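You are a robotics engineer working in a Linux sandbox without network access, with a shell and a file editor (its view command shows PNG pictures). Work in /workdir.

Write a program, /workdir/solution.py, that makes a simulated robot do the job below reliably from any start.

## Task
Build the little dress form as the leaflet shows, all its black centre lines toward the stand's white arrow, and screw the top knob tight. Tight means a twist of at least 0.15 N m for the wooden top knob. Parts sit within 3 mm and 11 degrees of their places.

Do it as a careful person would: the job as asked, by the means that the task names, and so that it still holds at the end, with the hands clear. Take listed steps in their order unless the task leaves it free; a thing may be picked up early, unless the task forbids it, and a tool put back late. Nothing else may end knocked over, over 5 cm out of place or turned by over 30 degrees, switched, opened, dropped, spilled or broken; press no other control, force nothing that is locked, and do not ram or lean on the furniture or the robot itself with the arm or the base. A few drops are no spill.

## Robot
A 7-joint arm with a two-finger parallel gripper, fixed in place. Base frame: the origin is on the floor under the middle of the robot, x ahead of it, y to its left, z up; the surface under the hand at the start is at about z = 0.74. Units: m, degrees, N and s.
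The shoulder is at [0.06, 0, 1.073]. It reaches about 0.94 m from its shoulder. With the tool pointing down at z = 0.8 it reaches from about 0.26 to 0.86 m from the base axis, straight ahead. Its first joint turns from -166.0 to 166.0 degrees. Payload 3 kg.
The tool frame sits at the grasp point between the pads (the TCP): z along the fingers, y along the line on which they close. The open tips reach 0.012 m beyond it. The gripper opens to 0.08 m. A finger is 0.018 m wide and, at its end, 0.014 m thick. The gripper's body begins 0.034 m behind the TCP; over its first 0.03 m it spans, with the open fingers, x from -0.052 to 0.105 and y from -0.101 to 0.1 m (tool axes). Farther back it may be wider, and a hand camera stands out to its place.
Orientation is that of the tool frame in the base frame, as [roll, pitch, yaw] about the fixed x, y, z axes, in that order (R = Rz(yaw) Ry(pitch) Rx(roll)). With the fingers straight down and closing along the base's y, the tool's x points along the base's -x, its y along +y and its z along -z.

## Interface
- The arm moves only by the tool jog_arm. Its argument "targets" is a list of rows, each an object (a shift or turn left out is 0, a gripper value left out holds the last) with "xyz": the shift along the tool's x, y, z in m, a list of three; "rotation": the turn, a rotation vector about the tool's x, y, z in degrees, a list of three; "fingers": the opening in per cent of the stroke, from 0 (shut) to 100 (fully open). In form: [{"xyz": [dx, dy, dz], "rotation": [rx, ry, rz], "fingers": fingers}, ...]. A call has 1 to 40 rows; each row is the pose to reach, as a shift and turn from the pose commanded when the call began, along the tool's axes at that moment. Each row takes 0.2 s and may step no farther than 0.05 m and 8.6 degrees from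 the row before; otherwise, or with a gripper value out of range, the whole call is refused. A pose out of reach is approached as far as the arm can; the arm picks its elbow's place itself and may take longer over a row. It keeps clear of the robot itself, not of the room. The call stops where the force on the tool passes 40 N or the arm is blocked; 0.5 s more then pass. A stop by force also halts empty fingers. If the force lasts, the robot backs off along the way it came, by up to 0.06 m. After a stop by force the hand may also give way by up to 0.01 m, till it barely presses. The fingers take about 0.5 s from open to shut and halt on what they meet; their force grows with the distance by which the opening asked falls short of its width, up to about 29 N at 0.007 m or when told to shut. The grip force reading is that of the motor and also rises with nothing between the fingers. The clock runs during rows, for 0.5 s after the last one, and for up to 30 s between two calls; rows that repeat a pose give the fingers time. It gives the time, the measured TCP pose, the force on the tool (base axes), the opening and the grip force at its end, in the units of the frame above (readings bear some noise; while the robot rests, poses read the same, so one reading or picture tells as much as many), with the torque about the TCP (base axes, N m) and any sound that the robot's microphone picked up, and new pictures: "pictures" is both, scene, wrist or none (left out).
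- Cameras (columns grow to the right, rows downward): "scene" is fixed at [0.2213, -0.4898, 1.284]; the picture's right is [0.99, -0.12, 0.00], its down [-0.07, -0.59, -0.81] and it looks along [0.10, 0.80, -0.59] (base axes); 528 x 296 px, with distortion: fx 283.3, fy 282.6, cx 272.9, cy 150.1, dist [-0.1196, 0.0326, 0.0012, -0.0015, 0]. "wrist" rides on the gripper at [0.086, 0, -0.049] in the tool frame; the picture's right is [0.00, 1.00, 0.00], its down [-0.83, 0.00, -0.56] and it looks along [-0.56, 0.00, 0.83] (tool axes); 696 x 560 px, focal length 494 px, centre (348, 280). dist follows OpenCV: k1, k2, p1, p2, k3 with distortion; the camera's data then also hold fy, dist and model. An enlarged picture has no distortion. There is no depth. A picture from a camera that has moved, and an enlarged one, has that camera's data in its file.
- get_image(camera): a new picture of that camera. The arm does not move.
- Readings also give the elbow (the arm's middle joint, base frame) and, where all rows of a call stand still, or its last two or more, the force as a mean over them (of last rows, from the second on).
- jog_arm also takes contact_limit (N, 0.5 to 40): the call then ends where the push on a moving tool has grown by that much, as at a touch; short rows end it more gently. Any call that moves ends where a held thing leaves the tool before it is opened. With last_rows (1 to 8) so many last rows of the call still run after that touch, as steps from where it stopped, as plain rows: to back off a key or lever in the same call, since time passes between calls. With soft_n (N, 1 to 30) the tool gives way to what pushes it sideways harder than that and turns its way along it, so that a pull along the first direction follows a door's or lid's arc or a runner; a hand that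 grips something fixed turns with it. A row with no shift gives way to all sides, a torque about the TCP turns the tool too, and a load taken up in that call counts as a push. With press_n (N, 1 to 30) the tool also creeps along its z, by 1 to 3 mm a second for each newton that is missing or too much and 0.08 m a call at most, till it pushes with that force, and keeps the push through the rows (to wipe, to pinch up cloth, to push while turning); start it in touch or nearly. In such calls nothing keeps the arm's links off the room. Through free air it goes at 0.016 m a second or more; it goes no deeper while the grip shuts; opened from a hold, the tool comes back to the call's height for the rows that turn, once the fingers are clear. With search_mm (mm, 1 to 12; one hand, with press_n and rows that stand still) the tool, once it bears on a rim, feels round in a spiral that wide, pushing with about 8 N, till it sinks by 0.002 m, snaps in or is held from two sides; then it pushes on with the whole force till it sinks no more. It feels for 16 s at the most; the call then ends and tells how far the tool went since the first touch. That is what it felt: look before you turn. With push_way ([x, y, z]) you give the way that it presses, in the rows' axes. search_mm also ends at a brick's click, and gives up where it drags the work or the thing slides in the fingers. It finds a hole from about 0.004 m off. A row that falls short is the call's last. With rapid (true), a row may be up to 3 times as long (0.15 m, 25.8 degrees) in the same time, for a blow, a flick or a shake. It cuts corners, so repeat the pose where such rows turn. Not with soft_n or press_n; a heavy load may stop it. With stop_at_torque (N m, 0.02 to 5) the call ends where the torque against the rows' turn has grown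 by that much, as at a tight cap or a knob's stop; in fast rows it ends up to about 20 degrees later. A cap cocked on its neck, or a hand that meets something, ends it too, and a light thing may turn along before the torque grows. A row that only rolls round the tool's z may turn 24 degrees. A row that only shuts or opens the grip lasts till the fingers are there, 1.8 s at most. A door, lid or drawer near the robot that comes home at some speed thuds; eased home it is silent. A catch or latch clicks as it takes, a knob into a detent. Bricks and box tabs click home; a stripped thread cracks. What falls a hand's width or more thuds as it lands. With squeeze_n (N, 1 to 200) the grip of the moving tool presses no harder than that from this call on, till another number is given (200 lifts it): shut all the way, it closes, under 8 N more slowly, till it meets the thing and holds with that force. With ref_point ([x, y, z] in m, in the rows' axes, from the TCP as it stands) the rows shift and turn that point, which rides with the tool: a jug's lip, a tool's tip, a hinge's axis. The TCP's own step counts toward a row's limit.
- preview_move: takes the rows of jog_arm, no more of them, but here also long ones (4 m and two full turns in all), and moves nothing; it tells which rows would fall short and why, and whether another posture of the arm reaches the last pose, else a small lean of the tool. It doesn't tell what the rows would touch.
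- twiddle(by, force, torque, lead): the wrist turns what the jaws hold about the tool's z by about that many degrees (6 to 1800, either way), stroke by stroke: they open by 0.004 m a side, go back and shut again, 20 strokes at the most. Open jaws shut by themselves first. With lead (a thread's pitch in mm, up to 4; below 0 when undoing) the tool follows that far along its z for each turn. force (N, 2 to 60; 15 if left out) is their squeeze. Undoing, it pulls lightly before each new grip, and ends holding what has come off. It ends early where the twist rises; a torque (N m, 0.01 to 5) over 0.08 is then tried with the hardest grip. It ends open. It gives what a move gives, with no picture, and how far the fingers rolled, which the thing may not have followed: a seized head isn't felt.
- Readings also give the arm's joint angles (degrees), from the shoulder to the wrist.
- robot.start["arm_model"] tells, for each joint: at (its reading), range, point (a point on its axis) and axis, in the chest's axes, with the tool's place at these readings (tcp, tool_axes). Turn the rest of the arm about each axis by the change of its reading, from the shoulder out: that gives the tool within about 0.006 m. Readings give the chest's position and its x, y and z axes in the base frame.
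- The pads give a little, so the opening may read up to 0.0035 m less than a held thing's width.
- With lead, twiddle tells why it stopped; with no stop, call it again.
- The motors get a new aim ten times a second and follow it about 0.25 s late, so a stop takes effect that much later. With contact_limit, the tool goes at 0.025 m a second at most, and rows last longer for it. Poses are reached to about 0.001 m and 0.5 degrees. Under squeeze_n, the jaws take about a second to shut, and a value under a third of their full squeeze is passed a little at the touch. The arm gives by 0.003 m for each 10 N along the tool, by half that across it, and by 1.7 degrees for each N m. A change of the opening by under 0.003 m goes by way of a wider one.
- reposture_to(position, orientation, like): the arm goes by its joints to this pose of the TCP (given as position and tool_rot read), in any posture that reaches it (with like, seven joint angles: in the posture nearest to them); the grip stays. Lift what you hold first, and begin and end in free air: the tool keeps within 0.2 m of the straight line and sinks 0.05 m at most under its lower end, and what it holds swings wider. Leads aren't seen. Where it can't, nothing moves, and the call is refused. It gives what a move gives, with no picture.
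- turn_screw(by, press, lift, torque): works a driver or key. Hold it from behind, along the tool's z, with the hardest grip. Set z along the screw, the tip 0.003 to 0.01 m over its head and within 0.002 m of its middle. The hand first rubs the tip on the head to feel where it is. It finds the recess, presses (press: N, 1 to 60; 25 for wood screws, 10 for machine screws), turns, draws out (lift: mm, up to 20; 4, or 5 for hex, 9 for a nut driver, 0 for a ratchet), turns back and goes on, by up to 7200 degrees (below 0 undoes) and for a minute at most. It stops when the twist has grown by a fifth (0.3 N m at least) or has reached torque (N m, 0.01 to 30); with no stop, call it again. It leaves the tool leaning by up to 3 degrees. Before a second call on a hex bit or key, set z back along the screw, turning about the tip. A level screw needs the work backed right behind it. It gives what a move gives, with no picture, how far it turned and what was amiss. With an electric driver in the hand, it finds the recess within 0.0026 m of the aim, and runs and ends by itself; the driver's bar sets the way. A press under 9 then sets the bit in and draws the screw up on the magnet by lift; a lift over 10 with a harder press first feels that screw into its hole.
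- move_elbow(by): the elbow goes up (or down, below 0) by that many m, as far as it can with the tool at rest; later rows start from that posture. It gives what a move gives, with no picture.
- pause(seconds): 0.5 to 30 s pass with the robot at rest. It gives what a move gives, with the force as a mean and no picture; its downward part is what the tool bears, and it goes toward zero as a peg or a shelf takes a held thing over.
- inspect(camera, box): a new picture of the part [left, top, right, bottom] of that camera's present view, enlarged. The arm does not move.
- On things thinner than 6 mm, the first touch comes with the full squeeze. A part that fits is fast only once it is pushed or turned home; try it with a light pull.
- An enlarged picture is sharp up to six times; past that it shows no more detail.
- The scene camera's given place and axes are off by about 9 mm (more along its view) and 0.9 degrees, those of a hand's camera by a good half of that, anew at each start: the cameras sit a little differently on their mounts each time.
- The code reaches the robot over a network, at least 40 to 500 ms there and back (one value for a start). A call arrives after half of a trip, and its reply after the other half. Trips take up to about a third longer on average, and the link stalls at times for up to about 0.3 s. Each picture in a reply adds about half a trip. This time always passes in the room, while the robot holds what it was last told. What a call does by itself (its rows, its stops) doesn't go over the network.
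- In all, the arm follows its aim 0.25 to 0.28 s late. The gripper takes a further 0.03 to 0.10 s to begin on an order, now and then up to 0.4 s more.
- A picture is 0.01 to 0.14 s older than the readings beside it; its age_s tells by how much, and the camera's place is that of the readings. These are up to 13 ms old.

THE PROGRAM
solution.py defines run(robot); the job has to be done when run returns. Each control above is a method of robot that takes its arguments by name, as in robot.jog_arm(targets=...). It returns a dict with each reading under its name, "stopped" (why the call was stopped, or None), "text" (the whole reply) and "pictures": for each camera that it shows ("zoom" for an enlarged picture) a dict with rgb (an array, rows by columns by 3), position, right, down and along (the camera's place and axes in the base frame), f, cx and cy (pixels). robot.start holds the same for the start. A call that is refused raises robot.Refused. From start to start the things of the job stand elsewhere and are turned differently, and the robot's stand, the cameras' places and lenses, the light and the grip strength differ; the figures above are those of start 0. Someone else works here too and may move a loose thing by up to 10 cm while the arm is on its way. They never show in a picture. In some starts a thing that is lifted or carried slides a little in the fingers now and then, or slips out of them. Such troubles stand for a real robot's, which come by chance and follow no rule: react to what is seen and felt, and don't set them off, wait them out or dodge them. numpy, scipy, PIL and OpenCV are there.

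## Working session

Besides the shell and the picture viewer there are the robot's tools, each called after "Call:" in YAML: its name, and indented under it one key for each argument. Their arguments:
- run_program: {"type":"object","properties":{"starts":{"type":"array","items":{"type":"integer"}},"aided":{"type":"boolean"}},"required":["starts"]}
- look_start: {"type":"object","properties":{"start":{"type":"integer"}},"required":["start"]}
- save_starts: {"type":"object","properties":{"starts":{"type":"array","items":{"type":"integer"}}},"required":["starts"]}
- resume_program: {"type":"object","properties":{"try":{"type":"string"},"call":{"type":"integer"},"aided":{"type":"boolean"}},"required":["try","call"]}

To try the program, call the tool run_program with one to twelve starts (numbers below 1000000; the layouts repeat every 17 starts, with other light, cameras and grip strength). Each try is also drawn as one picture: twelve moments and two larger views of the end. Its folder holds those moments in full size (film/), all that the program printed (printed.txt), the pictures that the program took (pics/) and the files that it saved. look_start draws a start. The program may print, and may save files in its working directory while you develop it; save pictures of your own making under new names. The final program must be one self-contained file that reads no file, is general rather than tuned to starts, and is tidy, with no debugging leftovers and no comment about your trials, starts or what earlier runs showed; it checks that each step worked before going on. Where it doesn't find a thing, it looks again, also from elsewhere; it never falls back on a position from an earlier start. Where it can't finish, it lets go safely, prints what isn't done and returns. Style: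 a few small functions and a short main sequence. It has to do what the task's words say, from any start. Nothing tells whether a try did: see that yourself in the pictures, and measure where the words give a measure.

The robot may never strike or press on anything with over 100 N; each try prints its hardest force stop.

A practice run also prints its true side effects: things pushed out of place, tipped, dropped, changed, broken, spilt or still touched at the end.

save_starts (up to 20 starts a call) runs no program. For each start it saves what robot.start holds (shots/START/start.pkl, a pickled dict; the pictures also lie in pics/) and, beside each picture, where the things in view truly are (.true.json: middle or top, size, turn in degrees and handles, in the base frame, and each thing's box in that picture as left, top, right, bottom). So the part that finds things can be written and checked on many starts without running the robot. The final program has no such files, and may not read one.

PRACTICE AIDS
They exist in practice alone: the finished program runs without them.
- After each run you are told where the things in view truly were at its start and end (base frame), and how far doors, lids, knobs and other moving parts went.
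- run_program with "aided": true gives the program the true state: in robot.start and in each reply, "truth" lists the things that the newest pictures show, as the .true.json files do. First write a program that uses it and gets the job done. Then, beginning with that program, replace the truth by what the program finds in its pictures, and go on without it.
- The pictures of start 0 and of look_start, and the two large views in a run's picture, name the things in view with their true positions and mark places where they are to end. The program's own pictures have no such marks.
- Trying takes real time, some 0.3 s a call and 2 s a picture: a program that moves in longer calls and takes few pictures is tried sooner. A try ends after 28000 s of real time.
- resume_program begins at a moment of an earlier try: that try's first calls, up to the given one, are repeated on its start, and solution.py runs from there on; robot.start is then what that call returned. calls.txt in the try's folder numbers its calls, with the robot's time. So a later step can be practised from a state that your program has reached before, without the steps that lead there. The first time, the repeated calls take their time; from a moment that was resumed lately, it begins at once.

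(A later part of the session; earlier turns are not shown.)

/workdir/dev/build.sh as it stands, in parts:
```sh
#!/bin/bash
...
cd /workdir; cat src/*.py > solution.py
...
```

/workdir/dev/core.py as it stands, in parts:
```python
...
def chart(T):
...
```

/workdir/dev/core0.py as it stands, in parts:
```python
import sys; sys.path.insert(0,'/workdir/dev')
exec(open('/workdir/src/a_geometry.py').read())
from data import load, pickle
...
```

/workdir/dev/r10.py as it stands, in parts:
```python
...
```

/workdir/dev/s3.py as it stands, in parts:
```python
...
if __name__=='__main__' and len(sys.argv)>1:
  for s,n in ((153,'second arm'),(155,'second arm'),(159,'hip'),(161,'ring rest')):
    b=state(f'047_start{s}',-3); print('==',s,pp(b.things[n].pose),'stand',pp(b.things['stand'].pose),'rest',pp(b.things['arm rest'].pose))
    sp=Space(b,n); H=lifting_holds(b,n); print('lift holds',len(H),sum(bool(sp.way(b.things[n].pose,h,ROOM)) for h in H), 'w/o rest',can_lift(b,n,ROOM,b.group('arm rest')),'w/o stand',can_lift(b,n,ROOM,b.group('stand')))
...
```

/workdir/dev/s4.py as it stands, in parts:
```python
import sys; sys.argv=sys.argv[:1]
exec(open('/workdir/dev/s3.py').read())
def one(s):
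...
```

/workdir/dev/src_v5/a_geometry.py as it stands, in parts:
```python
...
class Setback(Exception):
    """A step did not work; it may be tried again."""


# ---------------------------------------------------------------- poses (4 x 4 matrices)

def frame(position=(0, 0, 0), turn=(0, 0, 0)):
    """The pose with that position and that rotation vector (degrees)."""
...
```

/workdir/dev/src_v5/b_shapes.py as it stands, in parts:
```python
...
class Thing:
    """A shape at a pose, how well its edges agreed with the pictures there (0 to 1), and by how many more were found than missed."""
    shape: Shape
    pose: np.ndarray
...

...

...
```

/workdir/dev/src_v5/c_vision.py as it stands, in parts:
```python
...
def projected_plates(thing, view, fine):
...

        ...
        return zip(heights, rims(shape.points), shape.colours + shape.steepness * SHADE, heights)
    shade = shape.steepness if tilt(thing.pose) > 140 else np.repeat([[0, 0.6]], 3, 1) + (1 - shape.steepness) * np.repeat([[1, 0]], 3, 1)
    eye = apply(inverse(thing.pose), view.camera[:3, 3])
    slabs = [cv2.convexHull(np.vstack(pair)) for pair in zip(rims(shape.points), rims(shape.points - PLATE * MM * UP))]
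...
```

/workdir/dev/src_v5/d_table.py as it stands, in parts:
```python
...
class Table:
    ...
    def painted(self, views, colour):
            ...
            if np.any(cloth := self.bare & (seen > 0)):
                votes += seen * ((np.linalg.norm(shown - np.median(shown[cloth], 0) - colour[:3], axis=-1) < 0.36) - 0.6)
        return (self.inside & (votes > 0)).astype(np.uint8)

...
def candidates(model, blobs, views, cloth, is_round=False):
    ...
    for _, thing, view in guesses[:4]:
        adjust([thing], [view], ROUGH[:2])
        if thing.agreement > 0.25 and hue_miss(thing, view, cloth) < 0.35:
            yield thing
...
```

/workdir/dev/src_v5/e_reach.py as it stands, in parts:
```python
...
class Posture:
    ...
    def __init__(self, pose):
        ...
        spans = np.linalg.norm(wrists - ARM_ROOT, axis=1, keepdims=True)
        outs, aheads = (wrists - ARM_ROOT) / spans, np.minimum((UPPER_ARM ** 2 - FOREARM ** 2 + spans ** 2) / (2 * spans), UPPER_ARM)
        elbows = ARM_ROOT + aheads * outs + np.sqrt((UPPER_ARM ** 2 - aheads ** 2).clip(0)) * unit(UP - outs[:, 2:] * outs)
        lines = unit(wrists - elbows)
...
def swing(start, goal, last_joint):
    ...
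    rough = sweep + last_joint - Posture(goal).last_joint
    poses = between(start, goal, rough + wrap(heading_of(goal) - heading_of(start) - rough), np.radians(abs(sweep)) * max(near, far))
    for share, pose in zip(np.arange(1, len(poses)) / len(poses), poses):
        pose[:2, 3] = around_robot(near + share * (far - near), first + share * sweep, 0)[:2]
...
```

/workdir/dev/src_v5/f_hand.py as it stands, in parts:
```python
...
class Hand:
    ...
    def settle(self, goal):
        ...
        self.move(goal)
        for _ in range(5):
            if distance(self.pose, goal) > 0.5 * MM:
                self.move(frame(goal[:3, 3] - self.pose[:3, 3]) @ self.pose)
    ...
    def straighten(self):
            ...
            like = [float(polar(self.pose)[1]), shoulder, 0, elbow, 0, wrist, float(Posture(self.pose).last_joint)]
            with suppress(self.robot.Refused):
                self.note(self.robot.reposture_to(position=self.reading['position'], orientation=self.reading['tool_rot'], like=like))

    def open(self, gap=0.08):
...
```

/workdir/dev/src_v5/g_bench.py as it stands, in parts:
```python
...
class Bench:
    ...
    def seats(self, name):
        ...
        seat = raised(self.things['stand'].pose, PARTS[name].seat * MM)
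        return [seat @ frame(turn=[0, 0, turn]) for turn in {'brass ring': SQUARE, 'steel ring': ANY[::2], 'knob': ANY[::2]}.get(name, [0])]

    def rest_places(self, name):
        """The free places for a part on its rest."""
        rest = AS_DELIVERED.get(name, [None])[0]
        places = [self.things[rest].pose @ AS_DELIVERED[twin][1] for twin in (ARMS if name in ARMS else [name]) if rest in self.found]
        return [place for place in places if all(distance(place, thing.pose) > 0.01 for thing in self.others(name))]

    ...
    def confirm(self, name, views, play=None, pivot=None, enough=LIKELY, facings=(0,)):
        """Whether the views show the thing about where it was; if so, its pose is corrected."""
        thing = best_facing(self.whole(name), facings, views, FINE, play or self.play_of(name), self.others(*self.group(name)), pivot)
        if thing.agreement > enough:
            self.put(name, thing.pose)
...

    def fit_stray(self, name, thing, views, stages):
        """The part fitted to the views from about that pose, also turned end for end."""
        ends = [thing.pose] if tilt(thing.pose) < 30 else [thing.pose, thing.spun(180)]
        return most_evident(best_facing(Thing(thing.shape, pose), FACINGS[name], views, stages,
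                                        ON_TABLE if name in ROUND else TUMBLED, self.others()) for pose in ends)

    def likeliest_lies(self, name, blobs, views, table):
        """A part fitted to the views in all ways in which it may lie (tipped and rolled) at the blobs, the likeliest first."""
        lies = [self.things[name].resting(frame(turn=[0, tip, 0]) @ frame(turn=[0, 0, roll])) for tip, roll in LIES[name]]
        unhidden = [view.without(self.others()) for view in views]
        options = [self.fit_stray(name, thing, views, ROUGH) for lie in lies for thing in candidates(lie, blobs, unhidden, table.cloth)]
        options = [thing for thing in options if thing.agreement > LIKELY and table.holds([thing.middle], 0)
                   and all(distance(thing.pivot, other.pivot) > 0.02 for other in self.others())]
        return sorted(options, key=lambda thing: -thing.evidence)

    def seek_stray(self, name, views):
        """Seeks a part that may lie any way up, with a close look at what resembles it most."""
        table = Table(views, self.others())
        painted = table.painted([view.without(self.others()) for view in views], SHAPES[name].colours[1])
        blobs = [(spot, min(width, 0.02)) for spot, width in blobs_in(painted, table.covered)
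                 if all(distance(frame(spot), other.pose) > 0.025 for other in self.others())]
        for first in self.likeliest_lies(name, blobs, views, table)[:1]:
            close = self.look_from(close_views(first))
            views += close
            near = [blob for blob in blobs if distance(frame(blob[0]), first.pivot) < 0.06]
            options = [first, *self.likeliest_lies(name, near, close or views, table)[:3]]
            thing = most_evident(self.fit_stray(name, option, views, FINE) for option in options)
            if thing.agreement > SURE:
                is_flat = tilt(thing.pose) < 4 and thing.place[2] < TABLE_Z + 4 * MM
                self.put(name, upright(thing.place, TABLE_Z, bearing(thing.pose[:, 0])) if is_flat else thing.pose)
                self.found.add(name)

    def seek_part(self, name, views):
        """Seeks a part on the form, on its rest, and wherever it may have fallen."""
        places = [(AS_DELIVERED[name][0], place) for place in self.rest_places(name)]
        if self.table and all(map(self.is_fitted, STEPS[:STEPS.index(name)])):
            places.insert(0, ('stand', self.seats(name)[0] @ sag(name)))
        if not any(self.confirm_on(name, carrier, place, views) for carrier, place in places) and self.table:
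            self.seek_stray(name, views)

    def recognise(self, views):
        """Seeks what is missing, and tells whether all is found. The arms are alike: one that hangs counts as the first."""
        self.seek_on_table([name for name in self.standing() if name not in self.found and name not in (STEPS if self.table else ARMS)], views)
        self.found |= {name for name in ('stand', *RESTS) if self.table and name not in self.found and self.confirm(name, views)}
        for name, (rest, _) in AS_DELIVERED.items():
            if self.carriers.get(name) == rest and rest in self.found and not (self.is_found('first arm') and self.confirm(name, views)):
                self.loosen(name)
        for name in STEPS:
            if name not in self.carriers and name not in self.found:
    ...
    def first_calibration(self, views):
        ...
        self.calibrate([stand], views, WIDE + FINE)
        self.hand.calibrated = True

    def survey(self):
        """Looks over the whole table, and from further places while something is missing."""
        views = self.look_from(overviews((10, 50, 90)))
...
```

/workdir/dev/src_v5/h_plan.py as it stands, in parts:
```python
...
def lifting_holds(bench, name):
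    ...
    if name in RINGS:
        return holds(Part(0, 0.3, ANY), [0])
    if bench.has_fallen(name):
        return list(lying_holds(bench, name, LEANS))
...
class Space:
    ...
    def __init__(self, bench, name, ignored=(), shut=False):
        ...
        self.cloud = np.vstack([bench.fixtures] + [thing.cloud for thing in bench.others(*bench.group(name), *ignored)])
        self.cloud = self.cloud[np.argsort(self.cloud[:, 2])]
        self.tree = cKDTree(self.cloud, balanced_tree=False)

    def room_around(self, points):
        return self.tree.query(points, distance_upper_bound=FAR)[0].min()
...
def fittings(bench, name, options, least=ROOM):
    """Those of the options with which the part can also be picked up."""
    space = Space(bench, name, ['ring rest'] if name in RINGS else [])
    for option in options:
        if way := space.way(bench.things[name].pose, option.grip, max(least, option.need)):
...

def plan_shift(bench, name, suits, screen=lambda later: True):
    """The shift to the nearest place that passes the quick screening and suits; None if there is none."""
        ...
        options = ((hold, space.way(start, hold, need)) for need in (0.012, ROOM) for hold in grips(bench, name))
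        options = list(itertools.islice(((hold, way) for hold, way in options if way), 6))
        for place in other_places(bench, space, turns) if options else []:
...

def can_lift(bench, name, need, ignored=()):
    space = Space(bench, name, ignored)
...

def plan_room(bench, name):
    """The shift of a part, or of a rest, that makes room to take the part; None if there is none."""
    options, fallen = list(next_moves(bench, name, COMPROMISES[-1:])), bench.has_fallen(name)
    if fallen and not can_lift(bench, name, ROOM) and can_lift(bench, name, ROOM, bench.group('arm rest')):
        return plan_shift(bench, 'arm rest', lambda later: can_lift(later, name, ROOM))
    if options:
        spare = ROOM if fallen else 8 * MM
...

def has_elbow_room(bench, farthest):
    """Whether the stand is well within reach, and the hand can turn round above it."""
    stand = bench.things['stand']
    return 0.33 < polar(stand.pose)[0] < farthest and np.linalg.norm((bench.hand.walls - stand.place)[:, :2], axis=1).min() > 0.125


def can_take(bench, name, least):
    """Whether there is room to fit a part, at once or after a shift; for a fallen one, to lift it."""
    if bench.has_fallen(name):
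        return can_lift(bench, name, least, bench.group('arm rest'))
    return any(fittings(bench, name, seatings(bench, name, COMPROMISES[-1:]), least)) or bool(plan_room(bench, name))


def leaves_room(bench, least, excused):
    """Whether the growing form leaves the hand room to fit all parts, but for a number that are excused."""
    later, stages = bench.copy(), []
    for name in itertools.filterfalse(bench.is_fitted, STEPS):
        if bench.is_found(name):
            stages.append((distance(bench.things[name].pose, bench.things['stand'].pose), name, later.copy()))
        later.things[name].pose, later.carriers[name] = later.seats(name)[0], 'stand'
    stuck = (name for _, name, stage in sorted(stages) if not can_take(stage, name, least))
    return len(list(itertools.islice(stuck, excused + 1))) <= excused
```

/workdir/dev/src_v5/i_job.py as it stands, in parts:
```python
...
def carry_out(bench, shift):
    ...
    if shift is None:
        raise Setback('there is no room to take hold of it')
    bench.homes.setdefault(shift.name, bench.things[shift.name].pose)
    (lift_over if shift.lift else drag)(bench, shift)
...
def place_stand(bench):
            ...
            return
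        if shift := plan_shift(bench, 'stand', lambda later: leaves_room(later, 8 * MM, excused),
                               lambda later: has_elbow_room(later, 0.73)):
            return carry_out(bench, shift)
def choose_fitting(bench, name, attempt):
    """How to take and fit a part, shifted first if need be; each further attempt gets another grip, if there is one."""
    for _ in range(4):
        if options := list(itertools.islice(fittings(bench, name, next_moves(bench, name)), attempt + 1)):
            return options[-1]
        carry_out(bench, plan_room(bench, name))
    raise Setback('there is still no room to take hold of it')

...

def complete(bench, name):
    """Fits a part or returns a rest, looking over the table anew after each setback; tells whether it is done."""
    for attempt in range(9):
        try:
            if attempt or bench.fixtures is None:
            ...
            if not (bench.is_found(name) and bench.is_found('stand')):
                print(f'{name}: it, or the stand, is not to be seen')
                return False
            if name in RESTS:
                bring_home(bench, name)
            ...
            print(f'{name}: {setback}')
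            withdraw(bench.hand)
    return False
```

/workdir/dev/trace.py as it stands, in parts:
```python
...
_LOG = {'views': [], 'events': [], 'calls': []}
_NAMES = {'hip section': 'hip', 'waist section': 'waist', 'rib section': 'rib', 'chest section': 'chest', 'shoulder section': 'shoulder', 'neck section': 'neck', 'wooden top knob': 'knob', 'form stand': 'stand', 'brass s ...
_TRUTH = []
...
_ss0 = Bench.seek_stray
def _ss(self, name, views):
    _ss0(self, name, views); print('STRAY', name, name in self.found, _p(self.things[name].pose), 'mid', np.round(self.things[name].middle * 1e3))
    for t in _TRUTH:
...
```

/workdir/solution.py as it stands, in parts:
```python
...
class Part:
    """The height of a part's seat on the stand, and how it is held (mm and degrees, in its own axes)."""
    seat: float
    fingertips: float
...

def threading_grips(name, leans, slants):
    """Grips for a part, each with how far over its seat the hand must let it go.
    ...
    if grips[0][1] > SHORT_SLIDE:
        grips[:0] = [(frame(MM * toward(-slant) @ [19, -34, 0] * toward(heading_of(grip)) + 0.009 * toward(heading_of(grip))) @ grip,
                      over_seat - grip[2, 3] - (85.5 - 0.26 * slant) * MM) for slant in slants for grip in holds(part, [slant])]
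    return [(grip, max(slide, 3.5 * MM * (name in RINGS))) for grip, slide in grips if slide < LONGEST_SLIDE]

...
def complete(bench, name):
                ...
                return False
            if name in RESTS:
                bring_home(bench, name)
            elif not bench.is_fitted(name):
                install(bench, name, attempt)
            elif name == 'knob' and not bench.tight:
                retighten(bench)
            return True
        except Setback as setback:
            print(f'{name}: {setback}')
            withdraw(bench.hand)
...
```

```bash
cd /workdir && cat dev/q2.py dev/sub.py && cat > dev/e1.py <<'EOF'
from sub import *
sub('a_geometry','''    """A step did not work; it may be tried again."""
''','''    """A step did not work; it may be tried again."""


class DeadEnd(Setback):
    """Nothing can be tried, unless another look shows things differently."""
''')
sub('d_table','''        adjust([thing], [view], ROUGH[:2])
        if thing.agreement > 0.25 and''','''        adjust([thing], [view], ROUGH[:1] + ROUGH[:2])
        if thing.agreement > 0.22 and''')
cut('g_bench','    def fit_stray','    def recognise','''    def fit_stray(self, name, thing, views, stages):
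        """The part fitted to the views from about that pose, also turned end for end."""
        ends = [thing.pose] if tilt(thing.pose) < 30 else [thing.pose, thing.spun(180)]
        return most_evident(best_facing(Thing(thing.shape, pose), FACINGS[name], views, stages,
                                        ON_TABLE if name == 'knob' else TUMBLED, self.others()) for pose in ends)

    def likeliest_lies(self, name, blobs, views, table, apart):
        """A part fitted to the views in all ways in which it may lie (tipped and rolled) at the blobs, the likeliest first."""
        lies = [self.things[name].resting(frame(turn=[0, tip, 0]) @ frame(turn=[0, 0, roll])) for tip, roll in LIES[name]]
        unhidden = [view.without(apart) for view in views]
        options = [self.fit_stray(name, thing, views, ROUGH) for lie in lies for thing in candidates(lie, blobs, unhidden, table.cloth)]
        options = [thing for thing in options if thing.agreement > LIKELY and table.holds([thing.middle], 0)
                   and all(distance(thing.pivot, other.pivot) > 0.02 for other in apart)]
        return sorted(options, key=lambda thing: -thing.evidence)

    def seek_stray(self, name, views, apart):
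        """Seeks a part that may lie any way up, apart from certain things, with a close look at what resembles it most."""
        table = Table(views, apart)
        painted = table.painted([view.without(apart) for view in views], SHAPES[name].colours[1])
        blobs = [(spot, min(width, 0.02)) for spot, width in blobs_in(painted, table.covered)
                 if all(distance(frame(spot), other.pose) > 0.025 for other in apart)]
        for first in self.likeliest_lies(name, blobs, views, table, apart)[:1]:
            close = self.look_from(close_views(first))
            views += close
            near = [blob for blob in blobs if distance(frame(blob[0]), first.pivot) < 0.06]
            options = [first, *self.likeliest_lies(name, near, close or views, table, apart)[:3]]
            thing = most_evident(self.fit_stray(name, option, views, FINE) for option in options)
            if thing.agreement > SURE:
                is_flat = tilt(thing.pose) < 4 and thing.place[2] < TABLE_Z + (1.5 if name in RINGS else 4) * MM
                self.put(name, upright(thing.place, TABLE_Z, bearing(thing.pose[:, 0])) if is_flat else thing.pose)
                self.found.add(name)

    def seek_part(self, name, views):
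        """Seeks a part on the form, on its rest, and wherever it may have fallen: on the cloth, or on the foot of something."""
        places = [(AS_DELIVERED[name][0], place) for place in self.rest_places(name)]
        if self.table and all(map(self.is_fitted, STEPS[:STEPS.index(name)])):
            places.insert(0, ('stand', self.seats(name)[0] @ sag(name)))
        if not any(self.confirm_on(name, carrier, place, views) for carrier, place in places) and self.table:
            self.seek_stray(name, views, self.others())
            if name not in self.found:
                self.seek_stray(name, views, self.others('stand', *RESTS))

''')
sub('g_bench','''        self.hand.calibrated = True
''','''        self.hand.calibrated = True
        self.put('stand', best_facing(stand, FACINGS['stand'], views, ROUGH).pose)
        self.found.add('stand')
''')
sub('h_plan','''        return holds(Part(0, 0.3, ANY), [0])
''','''        return sorted(holds(Part(0, 0.3, ANY), [0]), key=lambda grip: abs((bench.things[name].pose @ grip)[2, 1]))
''')
sub('h_plan','''        self.cloud = self.cloud[np.argsort(self.cloud[:, 2])]
''','''        self.cloud = self.cloud[np.argsort(self.cloud[:, 2])]
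        if name in RINGS:
            self.cloud = self.cloud[self.cloud[:, 2] > TABLE_Z + 2.5 * MM]
''')
sub('h_plan','''    space = Space(bench, name, ['ring rest'] if name in RINGS else [])
''','''    space = Space(bench, name)
''')
sub('h_plan','if way), 6))','if way), 10))')
cut('h_plan','def can_lift','def plan_room','''def free_holds(bench, name, need=ROOM, ignored=()):
    """The ways up from those holds on a thing for which there is room."""
    space = Space(bench, name, ignored)
    return filter(None, (space.way(bench.things[name].pose, hold, need) for hold in lifting_holds(bench, name)))


''')
sub('h_plan','''    if fallen and not can_lift(bench, name, ROOM) and can_lift(bench, name, ROOM, bench.group('arm rest')):
        return plan_shift(bench, 'arm rest', lambda later: can_lift(later, name, ROOM))
''','''    if fallen and not any(free_holds(bench, name)) and any(free_holds(bench, name, ROOM, bench.group('arm rest'))):
        return plan_shift(bench, 'arm rest', lambda later: any(free_holds(later, name)))
''')
sub('h_plan','''        return can_lift(bench, name, least, bench.group('arm rest'))
''','''        return any(free_holds(bench, name, least, bench.group('arm rest')))
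''')
sub('h_plan','''def can_take(''','''def plan_clearing(bench, name):
    """The shift of a fallen part, or of the stand or the arm rest, that leaves many more holds on the part free."""
    wanted = 2 * len(list(free_holds(bench, name))) + 6
    for mover in (name, 'stand', 'arm rest'):
        if len(list(free_holds(bench, name, ROOM, bench.group(mover)))) >= wanted or mover == name:
            if shift := plan_shift(bench, mover, lambda later: len(list(free_holds(later, name))) >= wanted,
                                   lambda later: mover != 'stand' or has_elbow_room(later, 0.73)):
                return shift
    return None


def can_take(''')
sub('i_job','''        raise Setback('there is no room to take hold of it')
    bench.homes''','''        raise DeadEnd('there is no room to take hold of it')
    bench.homes''')
sub('i_job','''        carry_out(bench, plan_room(bench, name))
''','''        carry_out(bench, plan_room(bench, name) or (plan_clearing(bench, name) if bench.has_fallen(name) else None))
''')
cut('i_job','def complete',None,'') if False else None
sub('i_job','''    for attempt in range(9):
        try:''','''    dead_ends = 0
    for attempt in range(12):
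        try:''')
sub('i_job','''                print(f'{name}: it, or the stand, is not to be seen')
                return False
''','''                raise DeadEnd('it, or the stand, is not to be seen')
''')
sub('i_job','''            withdraw(bench.hand)
    return False''','''            withdraw(bench.hand)
            dead_ends += isinstance(setback, DeadEnd)
            if dead_ends == 3:
                break
    return False''')
EOF
cd dev && python3 e1.py && cd .. && cat > src/z_run.py <<'EOF'


def run(robot):
    bench, left = Bench(Hand(robot)), list(STEPS)
    while left and complete(bench, left[0]):
        if left.pop(0) == 'steel ring':
            complete(bench, 'ring rest')
    left += [f'returning the {rest}' for rest in RESTS if not bench.is_home(rest) and not complete(bench, rest)]
    withdraw(bench.hand)
    print(f'Not done: {", ".join(left)}.' if left else 'The dress form is built.')
EOF
sed -i 's/def _ss(self, name, views):/def _ss(self, name, views, apart):/; s/_ss0(self, name, views);/_ss0(self, name, views, apart);/' dev/trace.py
cat > dev/s5.py <<'EOF'
import sys; sys.argv=sys.argv[:1]
exec(open('/workdir/dev/s3.py').read())
def ring(a):
    s,n=a
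    L=getlog(f'047_start{s}'); e=[e for e in L['events'] if e['kind']=='survey'][-1]; st=e['before']; b=logbench(st)
    V=[logview(L,i,st['mount']) for i in e['views']]; T=logtruth(L,e['views']); b.table=Table(V,b.others()); b.look_from=lambda p:[]
    b.hand.walls=b.table.walls(); b.fixtures=np.vstack([b.hand.walls,b.table.clutter()])
    t0=time.time(); b.seek_part(n,V[:9]); print(s,n in b.found,pp(b.things[n].pose),np.round(b.things[n].middle*1e3,1),T[n]['centre'],T[n]['tilt'],round(time.time()-t0))
    if n in b.found:
        for f in list(fittings(b,n,next_moves(b,n)))[:3]: print('  ',pp(f.way_out[0]), round(f.way_out[0][2,1],2))
def arm(s):
    n='second arm'; b=state(f'047_start{s}',-3)
    for k in range(4):
        t0=time.time()
        if any(fittings(b,n,next_moves(b,n))): print(s,'fits'); break
        sh=plan_room(b,n); kind='room'
        if not sh: sh=plan_clearing(b,n); kind='clear'
        print(s,kind,sh and (sh.name,pp(b.things[sh.name].pose),pp(sh.place)),round(time.time()-t0),flush=True)
        if not sh: break
        b.put(sh.name,sh.place)
with Pool(2) as p: p.map(ring,[(154,'brass ring'),(157,'steel ring')]); p.map(arm,(153,155))
EOF
python3 dev/s5.py
```

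```text
exec(open('/workdir/dev/core.py').read())
# python3 dev/q2.py RUN EVENT NAME NVIEWS
L=getlog(sys.argv[1]); e=L['events'][int(sys.argv[2])]; print(e['kind'],e['views']); b=logbench(e['before']); name=sys.argv[3]
V=[logview(L,i,b.hand.mount) for i in e['views']][:int(sys.argv[4])]
b.look_from=lambda p: []
b.loosen(name); f0=b.likeliest_lies
def ll(*a):
    r=f0(*a); print([(np.round(t.middle*1e3).tolist(),round(float(t.agreement),2),round(t.evidence)) for t in r]); return r
b.likeliest_lies=ll; t0=time.process_time()
b.seek_stray(name,V); print(name in b.found,np.round(b.things[name].middle*1e3),tilt(b.things[name].pose),time.process_time()-t0)
def sub(f,a,b):
    f='/workdir/src/'+f.replace('.py','')+'.py' if '/' not in f else f
    s=open(f).read(); assert s.count(a)==1,(f,a,s.count(a)); open(f,'w').write(s.replace(a,b))
def cut(f,a,b,new):
    f='/workdir/src/'+f.replace('.py','')+'.py' if '/' not in f else f
    s=open(f).read(); i=s.index(a); j=s.index(b,i) if b else len(s); open(f,'w').write(s[:i]+new+s[j:])
157 False (419,418,748) yaw -22 tilt 0 [419.  418.4 752.6] [0.328, 0.453, 0.745] 0 14
155 clear ('second arm', '(665,434,745) yaw -154 tilt 87', '(685,436,745) yaw -154 tilt 87') 22
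154 True (679,313,746) yaw 21 tilt 13 [677.8 312.3 750.4] [0.678, 0.312, 0.75] 15 6
153 clear ('second arm', '(542,379,747) yaw -122 tilt 88', '(542,312,747) yaw -77 tilt 88') 43
153 room ('second arm', '(542,312,747) yaw -77 tilt 88', '(219,525,747) yaw -122 tilt 88') 68
155 clear ('stand', '(561,441,740) yaw -33 tilt 0', '(550,499,740) yaw -33 tilt 0') 205
155 room ('second arm', '(685,436,745) yaw -154 tilt 87', '(666,360,745) yaw -64 tilt 87') 14
153 fits
155 fits
```

```bash
cd /workdir && cat > dev/s6.py <<'EOF'
import sys; sys.argv=sys.argv[:1]
exec(open('/workdir/dev/s3.py').read())
def load(s):
    L=getlog(f'047_start{s}'); e=[e for e in L['events'] if e['kind']=='survey'][-1]; st=e['before']; b=logbench(st)
    V=[logview(L,i,st['mount']) for i in e['views']]; T=logtruth(L,e['views']); b.table=Table(V,b.others()); b.look_from=lambda p:[]
    b.hand.walls=b.table.walls(); b.fixtures=np.vstack([b.hand.walls,b.table.clutter()]); return b,V,T
b,V,T=load(157); n='steel ring'; views=V[:9]; apart=b.others('stand',*RESTS)
table=Table(views,apart); painted=table.painted([v.without(apart) for v in views],SHAPES[n].colours[1])
blobs=[(s,min(w,.02)) for s,w in blobs_in(painted,table.covered) if all(distance(frame(s),o.pose)>.025 for o in apart)]
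print([(np.round(p[:2]*1e3),round(w*1e3)) for p,w in blobs if np.linalg.norm(p[:2]-[.33,.45])<.12])
model=b.things[n].resting(np.eye(4)); un=[v.without(apart) for v in views]
G=[g for spot,width in blobs if .3<width/.015<1.7 if (g:=guess_pose(model,[0],spot,un))]
G.sort(key=lambda g: hue_miss(*g[1:],table.cloth)-g[0])
for l,t,v in G[:9]:
    hm=hue_miss(t,v,table.cloth); p=t.place.copy(); adjust([t],[v],ROUGH[:1]+ROUGH[:2]); print(round(l,2),round(hm,2),np.round(p*1e3),np.round(t.place*1e3),round(t.agreement,2),round(hue_miss(t,v,table.cloth),2))
t=Thing(SHAPES[n],frame([.328,.453,.742])); t=b.fit_stray(n,t,views,FINE); print(pp(t.pose),t.agreement)
b,V,T=load(154); n='brass ring'; b.seek_part(n,V[:9]); sp=Space(b,n); p=b.things[n].pose
print(len(list(next_moves(b,n))), len(list(free_holds(b,n))))
for h in lifting_holds(b,n)[:8]: print(round(heading_of(p@h)),round(lean_of(p@h)),[round(c*1e3) for c in clearances(p@h,.061,sp.cloud)][:4],Posture(p@h).span.round(3),bool(sp.way(p,h,ROOM)))
print([round(heading_of(f.grip)) for f in next_moves(b,n)])
s=plan_room(b,n); print(s and (s.name,pp(s.place),s.lift))
EOF
python3 dev/s6.py
```

```text
[(array([296., 420.]), 5), (array([404., 428.]), 17), (array([362., 444.]), 17)]
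0.46 0.07 [-222.  637.  738.] [-217.  643.  738.] 0.12 0.07
0.44 0.06 [231. 815. 738.] [230. 814. 738.] 0.27 0.06
0.37 0.06 [-147.  637.  738.] [-144.  637.  738.] 0.27 0.06
0.39 0.08 [-583.  645.  738.] [-586.  645.  738.] 0.33 0.08
0.37 0.07 [177. 638. 738.] [178. 639. 738.] 0.17 0.07
0.58 0.28 [-365.  438.  738.] [-366.  439.  738.] 0.15 0.28
0.33 0.07 [-239.  643.  738.] [-241.  642.  738.] 0.22 0.07
0.32 0.06 [213. 756. 738.] [214. 760. 738.] 0.23 0.06
0.3 0.05 [201. 450. 738.] [199. 447. 738.] 0.15 0.04
(328,453,742) yaw 3 tilt 3 0.7637012223617451
0 0
6 12 [40, 23, 34, 85] 0.578 False
-174 -12 [45, 18, 34, 85] 0.578 False
-159 -12 [42, 19, 28, 85] 0.578 False
21 12 [40, 16, 28, 85] 0.578 False
-189 -12 [39, 9, 39, 85] 0.578 False
-9 12 [39, 9, 39, 85] 0.578 False
35 11 [37, 12, 25, 85] 0.578 False
-145 -11 [37, 15, 25, 85] 0.578 False
[]
None
```

```bash
cd /workdir && cat > dev/e2.py <<'EOF'
from sub import *
sub('d_table','''                votes += seen * ((np.linalg.norm(shown - np.median(shown[cloth], 0) - colour[:3], axis=-1) < 0.36) - 0.6)
''','''                misses = np.linalg.norm(shown[:, :, None] - np.median(shown[cloth], 0) - colour.reshape(2, 3), axis=-1)
                votes += seen * ((misses.min(-1) < 0.36) - 0.6)
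''')
sub('g_bench','''    def seek_stray(self, name, views, apart):
        """Seeks a part that may lie any way up, apart from certain things, with a close look at what resembles it most."""
        table = Table(views, apart)
''','''    def seek_stray(self, name, views, beneath=()):
        """Seeks a part that may lie any way up, on the cloth or on certain things, with a close look at what resembles it most."""
        apart = self.others(*beneath)
        table = Table(views, apart)
''')
sub('g_bench','''                 if all(distance(frame(spot), other.pose) > 0.025 for other in apart)]
''','''                 if all(distance(frame(spot), other.pose) > 0.025 for other in apart) and polar(frame(spot))[0] < 0.95
                 and min((distance(frame(spot), self.things[foot].pose) for foot in beneath), default=0) < 0.09]
''')
sub('g_bench','''            self.seek_stray(name, views, self.others())
''','''            self.seek_stray(name, views)
''')
sub('g_bench','''self.seek_stray(name, views, self.others('stand', *RESTS))''','''self.seek_stray(name, views, ('stand', *RESTS))''')
EOF
cd dev && python3 e2.py && cd .. && sed -i 's/def _ss(self, name, views, apart):/def _ss(self, name, views, *a):/; s/_ss0(self, name, views, apart);/_ss0(self, name, views, *a);/' dev/trace.py && cat > dev/s6.py <<'EOF'
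import sys; sys.argv=sys.argv[:1]
exec(open('/workdir/dev/s3.py').read())
def load(s):
    L=getlog(f'047_start{s}'); e=[e for e in L['events'] if e['kind']=='survey'][-1]; st=e['before']; b=logbench(st)
    V=[logview(L,i,st['mount']) for i in e['views']]; T=logtruth(L,e['views']); b.table=Table(V,b.others()); b.look_from=lambda p:[]
    b.hand.walls=b.table.walls(); b.fixtures=np.vstack([b.hand.walls,b.table.clutter()]); return b,V,T
for s,n in ((157,'steel ring'),(154,'brass ring')):
    b,V,T=load(s); b.seek_part(n,V[:9]); sp=Space(b,n); p=b.things[n].pose; print(n in b.found,pp(p),pp(b.table.pose),b.table.size)
    print(len(list(next_moves(b,n))), len(list(free_holds(b,n))), len(list(fittings(b,n,next_moves(b,n)))))
    for h in lifting_holds(b,n)[:4]:
        at=p@h; print(round(heading_of(at)),round(lean_of(at)),[[round(c*1e3) for c in clearances(q,.061,sp.cloud)] for q in (at,raised(at,LIFT),*way_up(at,sp.travel_z))],bool(sp.way(p,h,ROOM)))
    mont([cv2.resize(chart(b.table),None,fx=2,fy=2)],f'm{s}.png',1)
EOF
python3 dev/s6.py
```

```text
True (327,453,742) yaw 36 tilt 3 (787,234,740) yaw 89 tilt 0 [0.5985674  1.38753743]
24 0 0
36 -3 [[47, 61, 1, 84, 88, 141, 45, 143, 43, 148, -22], [92, 55, 2500, 129, 87, 186, 62, 188, 60, 194, -3], [482, 1000, 2500, 520, 334, 595, 320, 590, 394, 602, 361], [482, 1000, 2500, 520, 334, 595, 320, 590, 394, 602, 361]] False
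-144 3 [[47, 33, 1, 84, 88, 141, 45, 143, 43, 148, -22], [92, 32, 2500, 129, 87, 186, 62, 188, 60, 194, -3], [482, 1000, 2500, 520, 334, 595, 320, 590, 394, 602, 361], [482, 1000, 2500, 520, 334, 595, 320, 590, 394, 602, 361]] False
51 -3 [[46, 42, 0, 84, 88, 141, 45, 143, 43, 148, -22], [91, 33, 2500, 129, 87, 186, 62, 188, 60, 194, -3], [482, 1000, 2500, 520, 334, 595, 320, 590, 394, 602, 361], [482, 1000, 2500, 520, 334, 595, 320, 590, 394, 602, 361]] False
-129 3 [[46, 35, 0, 84, 88, 141, 45, 143, 43, 148, -22], [91, 29, 2500, 129, 87, 186, 62, 188, 60, 194, -3], [482, 1000, 2500, 520, 334, 595, 320, 590, 394, 602, 361], [482, 1000, 2500, 520, 334, 595, 320, 590, 394, 602, 361]] False
True (679,313,746) yaw -14 tilt 12 (804,-100,740) yaw 45 tilt 0 [0.57699921 1.49623795]
0 0 0
16 12 [[41, 19, 29, 85, 63, 125, 31, 122, 43, 119, -10], [86, 40, 2500, 130, 68, 170, 33, 167, 42, 165, -12], [473, 1000, 2500, 517, 349, 573, 346, 548, 365, 569, 417], [473, 1000, 2500, 517, 349, 573, 346, 548, 365, 569, 417]] False
-164 -12 [[44, 18, 29, 85, 63, 125, 31, 122, 43, 119, -10], [89, 18, 2500, 130, 68, 170, 33, 167, 42, 165, -12], [476, 1000, 2500, 517, 349, 573, 346, 548, 365, 569, 417], [476, 1000, 2500, 517, 349, 573, 346, 548, 365, 569, 417]] False
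-178 -12 [[43, 19, 36, 85, 63, 125, 31, 122, 43, 119, -10], [88, 16, 2500, 130, 68, 170, 33, 167, 42, 165, -12], [475, 1000, 2500, 517, 349, 573, 346, 548, 365, 569, 417], [475, 1000, 2500, 517, 349, 573, 346, 548, 365, 569, 417]] False
2 12 [[41, 19, 36, 85, 63, 125, 31, 122, 43, 119, -10], [86, 42, 2500, 130, 68, 170, 33, 167, 42, 165, -12], [473, 1000, 2500, 517, 349, 573, 346, 548, 365, 569, 417], [473, 1000, 2500, 517, 349, 573, 346, 548, 365, 569, 417]] False
```

```bash
cd /workdir && cat > dev/e3.py <<'EOF'
from sub import *
sub('h_plan','''        return sorted(holds(Part(0, 0.3, ANY), [0]), key=lambda grip: abs((bench.things[name].pose @ grip)[2, 1]))
''','''        return [grip for grip in holds(Part(0, 0.3, ANY), LEANS[:5]) if abs((bench.things[name].pose @ grip)[2, 1]) < 0.1]
''')
cut('h_plan','def plan_shift','def can_take','''def has_elbow_room(bench, farthest):
    """Whether the stand is well within reach, and the hand can turn round above it."""
    stand = bench.things['stand']
    return 0.33 < polar(stand.pose)[0] < farthest and np.linalg.norm((bench.hand.walls - stand.place)[:, :2], axis=1).min() > 0.125


def plan_shift(bench, name, suits):
    """The shift to the nearest place that suits; None if there is none."""
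    start, later = bench.things[name].pose, bench.copy()
    allowed = {'stand': [0], 'arm rest': np.subtract([0, 20, -20], bench.turn_from_home(name))}.get(name, ANY_TURN)
    for grips, lifts, turns in ((lifting_holds, LOW_LIFTS, allowed), (dragging_holds, [0], [0])):
        space = Space(bench, name, shut=grips is dragging_holds)
        options = ((hold, space.way(start, hold, need)) for need in (0.012, ROOM) for hold in grips(bench, name))
        options = list(itertools.islice(((hold, way) for hold, way in options if way), 6 if lifts[0] else 24))
        for place in other_places(bench, space, turns) if options else []:
            later.put(name, place)
            if name != 'stand' or has_elbow_room(later, 0.73):
                if (shift := next(shifts_to(place, start, space, options, lifts), None)) and suits(later):
                    return shift
    return None


def plan_room(bench, name):
    """The shift of a part, or of its rest, that makes room to take the part; None if there is none."""
    if options := list(next_moves(bench, name, COMPROMISES[-1:])):
        spare = ROOM if bench.has_fallen(name) else 8 * MM
        return plan_shift(bench, bench.carriers.get(name, name), lambda later: any(fittings(later, name, options, spare)))
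    return None


def free_holds(bench, name, most, need=ROOM, ignored=()):
    """For how many holds on a thing there is room, counted up to `most`."""
    space = Space(bench, name, ignored)
    ways = (space.way(bench.things[name].pose, hold, need) for hold in lifting_holds(bench, name))
    return len(list(itertools.islice(filter(None, ways), most)))


def plan_rescue(bench, name):
    """A shift that makes room to return a fallen part to its rest, or else frees more holds on it; None if there is none."""
    free = free_holds(bench, name, 20)
    if free and name in AS_DELIVERED and not any(rightings(bench, name)):
        shifts = (plan_shift(bench, mover, lambda later: any(rightings(later, name))) for mover in (AS_DELIVERED[name][0], 'stand'))
    else:
        wanted = 2 * free + 4
        shifts = (plan_shift(bench, mover, lambda later: free_holds(later, name, wanted) == wanted) for mover in (name, 'arm rest', 'stand')
                  if mover == name or free_holds(bench, name, wanted, ROOM, bench.group(mover)) == wanted)
    return next(filter(None, shifts), None)


''')
sub('h_plan','''        return any(free_holds(bench, name, least, bench.group('arm rest')))
''','''        return free_holds(bench, name, 1, least, bench.group('arm rest')) > 0
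''')
sub('i_job','''lambda later: leaves_room(later, 8 * MM, excused),
                               lambda later: has_elbow_room(later, 0.73)):''','''lambda later: leaves_room(later, 8 * MM, excused)):''')
sub('i_job','plan_clearing(bench','plan_rescue(bench')
sub('i_job','''    for _ in range(4):
        if options := list''','''    for _ in range(5):
        if options := list''')
EOF
cd dev && python3 e3.py && cd .. && grep -n "def has_elbow_room" src/*.py; cat > dev/s5.py <<'EOF'
import sys; sys.argv=sys.argv[:1]
exec(open('/workdir/dev/s3.py').read())
def load(s):
    L=getlog(f'047_start{s}'); e=[e for e in L['events'] if e['kind']=='survey'][-1]; st=e['before']; b=logbench(st)
    V=[logview(L,i,st['mount']) for i in e['views']]; T=logtruth(L,e['views']); b.table=Table(V,b.others()); b.look_from=lambda p:[]
    b.hand.walls=b.table.walls(); b.fixtures=np.vstack([b.hand.walls,b.table.clutter()]); return b,V,T
def carry_out(b,sh):
    print('   ',sh and (sh.name,pp(b.things[sh.name].pose),pp(sh.place),sh.lift),round(time.process_time()),flush=True)
    if not sh: raise DeadEnd('no')
    b.put(sh.name,sh.place)
def one(a):
    s,n=a
    if n in RINGS: b,V,T=load(s); b.seek_part(n,V[:9])
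    else: b=state(f'047_start{s}',-3)
    try: place_stand(b); f=choose_fitting(b,n,1); print(s,'fits',round(lean_of(f.way_out[0])),round(time.process_time()),flush=True)
    except Setback as e: print(s,e)
with Pool(2) as p: p.map(one,[(154,'brass ring'),(157,'steel ring'),(153,'second arm'),(159,'hip')],1)
EOF
python3 dev/s5.py
```

```text
src/h_plan.py:249:def has_elbow_room(bench, farthest):
157 fits -16 15
154 fits 27 19
    ('second arm', '(542,379,747) yaw -122 tilt 88', '(582,385,747) yaw -122 tilt 88', 0.012) 50
    ('second arm', '(582,385,747) yaw -122 tilt 88', '(135,533,747) yaw -77 tilt 88', 0.055) 99
153 fits -45 99
    None 139
159 no
```

```bash
cd /workdir && cat > dev/e4.py <<'EOF'
from sub import *
sub('g_bench','''    """The height of a part's seat on the stand, and how it is held (mm and degrees, in its own axes)."""
''','''    """The height of a part's seat on the stand, and how it is held (mm and degrees, in its own axes):
    the height of the fingertips, the headings that the hand may have, and how far forward the grip lies."""
''')
cut('h_plan','''        grips[:0] = [(frame(MM''','''    return [(grip, max(slide''','''        grips[:0] = [(set_off(grip, slant), over_seat - grip[2, 3] - (85.5 - 0.26 * slant) * MM)
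                     for slant in slants for grip in holds(part, [slant])]
''')
sub('h_plan','''def threading_grips(''','''def set_off(grip, slant):
    """A slanted grip, moved along its heading so far that the post passes the hand's body."""
    return frame(MM * (9 + toward(-slant) @ [19, -34, 0]) * toward(heading_of(grip))) @ grip


def threading_grips(''')
sub('i_job','''            if name in RESTS:
                bring_home(bench, name)
            elif not bench.is_fitted(name):
                install(bench, name, attempt)
            elif name == 'knob' and not bench.tight:
                retighten(bench)
''','''            if name in RESTS:
                bring_home(bench, name)
            elif not bench.is_fitted(name):
                install(bench, name, attempt)
            elif name in ARMS:
                check_seat(bench, name, 0)
            elif name == 'knob' and not bench.tight:
                retighten(bench)
''')
EOF
cd dev && python3 e4.py && cd .. && cat > src/z_run.py <<'EOF'


def return_rests(bench, names):
    for name in names:
        if not bench.is_home(name):
            complete(bench, name)


def report(bench):
    left = [f'fitting the {name}' for name in STEPS if not bench.is_fitted(name)]
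    left += [] if bench.tight else ['tightening the knob']
    left += [f'returning the {name}' for name in RESTS if not bench.is_home(name)]
    print(f'Not done: {", ".join(left)}.' if left else 'The dress form is built.')


def run(robot):
    """Fits the parts in the leaflet's order; the first arm is looked at once more when the second hangs."""
    bench = Bench(Hand(robot))
    for name in (*STEPS, 'first arm'):
        if not complete(bench, name):
            break
        if name == 'steel ring':
            return_rests(bench, ['ring rest'])
    return_rests(bench, RESTS)
    withdraw(bench.hand)
    report(bench)
EOF
dev/build.sh && python3 - <<'EOF'
import re,ast
s=open('/workdir/solution.py').read(); t=ast.parse(s)
names=set()
for n in ast.walk(t):
    if isinstance(n,(ast.FunctionDef,ast.ClassDef)): names.add(n.name)
for n in t.body:
    if isinstance(n,ast.Assign):
        for x in ast.walk(n.targets[0]):
            if isinstance(x,ast.Name): names.add(x.id)
print('unused',[n for n in names if len(re.findall(r'\b'+n+r'\b',s))<2])
for i,l in enumerate(s.split('\n'),1):
    if len(l)>132: print(i,len(l),l.strip()[:70])
EOF
```

```text
1804 solution.py
unused ['run']
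199 133 """A shape at a pose, how well its edges agreed with the pictures ther
295 138 shade = shape.steepness if tilt(thing.pose) > 140 else np.repeat([[0, 
628 133 outs, aheads = (wrists - ARM_ROOT) / spans, np.minimum((UPPER_ARM ** 2
693 133 poses = between(start, goal, rough + wrap(heading_of(goal) - heading_o
813 134 self.note(self.robot.reposture_to(position=self.reading['position'], o
965 140 return [seat @ frame(turn=[0, 0, turn]) for turn in {'brass ring': SQU
970 134 places = [self.things[rest].pose @ AS_DELIVERED[twin][1] for twin in (
990 134 thing = best_facing(self.whole(name), facings, views, FINE, play or se
1039 136 options = [self.fit_stray(name, thing, views, ROUGH) for lie in lies f
1075 143 self.seek_on_table([name for name in self.standing() if name not in se
1078 137 if self.carriers.get(name) == rest and rest in self.found and not (sel
1416 140 shifts = (plan_shift(bench, mover, lambda later: free_holds(later, nam
```

```bash
cd /workdir && cat > dev/e5.py <<'EOF'
from sub import *
sub('b_shapes','''    """A shape at a pose, how well its edges agreed with the pictures there (0 to 1), and by how many more were found than missed."""
''','''    """A shape at a pose, how well its edges agreed with the pictures (0 to 1), and how many more were found than missed."""
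''')
sub('c_vision','''    shade = shape.steepness if tilt(thing.pose) > 140 else np.repeat([[0, 0.6]], 3, 1) + (1 - shape.steepness) * np.repeat([[1, 0]], 3, 1)
''','''    on_its_side = np.repeat([[0, 0.6]], 3, 1) + (1 - shape.steepness) * np.repeat([[1, 0]], 3, 1)
    shade = shape.steepness if tilt(thing.pose) > 140 else on_its_side
''')
sub('e_reach','''        outs, aheads = (wrists - ARM_ROOT) / spans, np.minimum((UPPER_ARM ** 2 - FOREARM ** 2 + spans ** 2) / (2 * spans), UPPER_ARM)
''','''        outs = (wrists - ARM_ROOT) / spans
        aheads = np.minimum((UPPER_ARM ** 2 - FOREARM ** 2 + spans ** 2) / (2 * spans), UPPER_ARM)
''')
sub('e_reach','''    poses = between(start, goal, rough + wrap(heading_of(goal) - heading_of(start) - rough), np.radians(abs(sweep)) * max(near, far))
''','''    spin = rough + wrap(heading_of(goal) - heading_of(start) - rough)
    poses = between(start, goal, spin, np.radians(abs(sweep)) * max(near, far))
''')
sub('f_hand','''            with suppress(self.robot.Refused):
                self.note(self.robot.reposture_to(position=self.reading['position'], orientation=self.reading['tool_rot'], like=like))
''','''            position, orientation = self.reading['position'], self.reading['tool_rot']
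            with suppress(self.robot.Refused):
                self.note(self.robot.reposture_to(position=position, orientation=orientation, like=like))
''')
sub('g_bench','''        return [seat @ frame(turn=[0, 0, turn]) for turn in {'brass ring': SQUARE, 'steel ring': ANY[::2], 'knob': ANY[::2]}.get(name, [0])]
''','''        turns = {'brass ring': SQUARE, 'steel ring': ANY[::2], 'knob': ANY[::2]}.get(name, [0])
        return [seat @ frame(turn=[0, 0, turn]) for turn in turns]
''')
sub('g_bench','''        rest = AS_DELIVERED.get(name, [None])[0]
        places = [self.things[rest].pose @ AS_DELIVERED[twin][1] for twin in (ARMS if name in ARMS else [name]) if rest in self.found]
''','''        rest, twins = AS_DELIVERED.get(name, [None])[0], ARMS if name in ARMS else [name]
        places = [self.things[rest].pose @ AS_DELIVERED[twin][1] for twin in twins if rest in self.found]
''')
sub('g_bench','''        thing = best_facing(self.whole(name), facings, views, FINE, play or self.play_of(name), self.others(*self.group(name)), pivot)
''','''        around = self.others(*self.group(name))
        thing = best_facing(self.whole(name), facings, views, FINE, play or self.play_of(name), around, pivot)
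''')
sub('g_bench','''        options = [self.fit_stray(name, thing, views, ROUGH) for lie in lies for thing in candidates(lie, blobs, unhidden, table.cloth)]
''','''        options = [self.fit_stray(name, thing, views, ROUGH)
                   for lie in lies for thing in candidates(lie, blobs, unhidden, table.cloth)]
''')
sub('g_bench','''        self.seek_on_table([name for name in self.standing() if name not in self.found and name not in (STEPS if self.table else ARMS)], views)
''','''        may_have_fallen = STEPS if self.table else ARMS
        self.seek_on_table([name for name in self.standing() if name not in (*self.found, *may_have_fallen)], views)
''')
sub('g_bench','''            if self.carriers.get(name) == rest and rest in self.found and not (self.is_found('first arm') and self.confirm(name, views)):
                self.loosen(name)
''','''            if self.carriers.get(name) == rest and rest in self.found:
                if not (self.is_found('first arm') and self.confirm(name, views)):
                    self.loosen(name)
''')
sub('h_plan','''        shifts = (plan_shift(bench, mover, lambda later: free_holds(later, name, wanted) == wanted) for mover in (name, 'arm rest', 'stand')
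                  if mover == name or free_holds(bench, name, wanted, ROOM, bench.group(mover)) == wanted)
''','''        hindering = [other for other in ('arm rest', 'stand') if free_holds(bench, name, wanted, ROOM, bench.group(other)) == wanted]
        shifts = (plan_shift(bench, mover, lambda later: free_holds(later, name, wanted) == wanted) for mover in (name, *hindering))
''')
EOF
cd dev && python3 e5.py && cd .. && (python3 dev/r10.py > /tmp/r10.txt 2>&1 &) ; cat dev/n4.py | head -30; sleep 200; cat /tmp/r10.txt
```

```text
exec(open('dev/core.py').read())
R=pickle.load(open('dev/benches.pkl','rb'))
def bench_of(s):
    st,tb,fx=R[s]; b=logbench(st); b.table=tb; b.fixtures=fx; b.hand.walls=tb.walls(); return b
def lean(g): return f'{-np.degrees(np.arcsin(g[2,0])):.0f}'
def carry_out(b,sh):
    if not sh: raise Setback('no')
    p=b.things[sh.name].pose; b.homes.setdefault(sh.name,p)
    b.o.append(f'[{sh.name} {distance(p,sh.place)*1e3:.0f}mm turn {turn_of(inverse(p)@sh.place)[2]:.0f} lean {lean(sh.hold)} lift {sh.lift} @{time.time()-b.t0:.0f}s]'); b.put(sh.name,sh.place)
def play(b,s):
    b.o=o=[]; b.t0=t0=time.time()
    for n in STEPS:
        try:
            if n==STEPS[0]: place_stand(b)
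            p=choose_fitting(b,n,0)
        except Setback as e: o.append(f'!!{n}'); p=None
        if p and (p.slide>.02 or tilt(p.grip)>1 or n in ARMS or p.need<.01): o.append(f'{n[:3]}:{lean(p.grip)}'+f's{p.slide*1e3:.0f}'*int(p.slide>.02)+(f'h{heading_of(p.grip)%360:.0f}' if n in ARMS else '')+f'/{p.need*1e3:.0f}')
        b.things[n].pose=b.seats(n)[p.seat if p else 0]; b.carriers[n]='stand'; b.found.discard(n)
    for r in RESTS:
        try: bring_home(b,r)
        except Setback as e: o.append(f'!!home {r}')
    print(s,f'L{s%17} {time.time()-t0:.0f}s',' '.join(o),flush=True)
def one(s):
    b=bench_of(s%100)
    if s>100:
        a,c=(b.things[n] for n in ARMS); a.pose,c.pose=c.pose,a.pose
    play(b,s%100)
if __name__=='__main__':
  with Pool(2) as p: p.map(one,list(map(int,sys.argv[1:])) or range(34,51),1)
34 True 4 48s []
35 True 4 39s []
36 True 4 43s []
37 True 4 39s []
```

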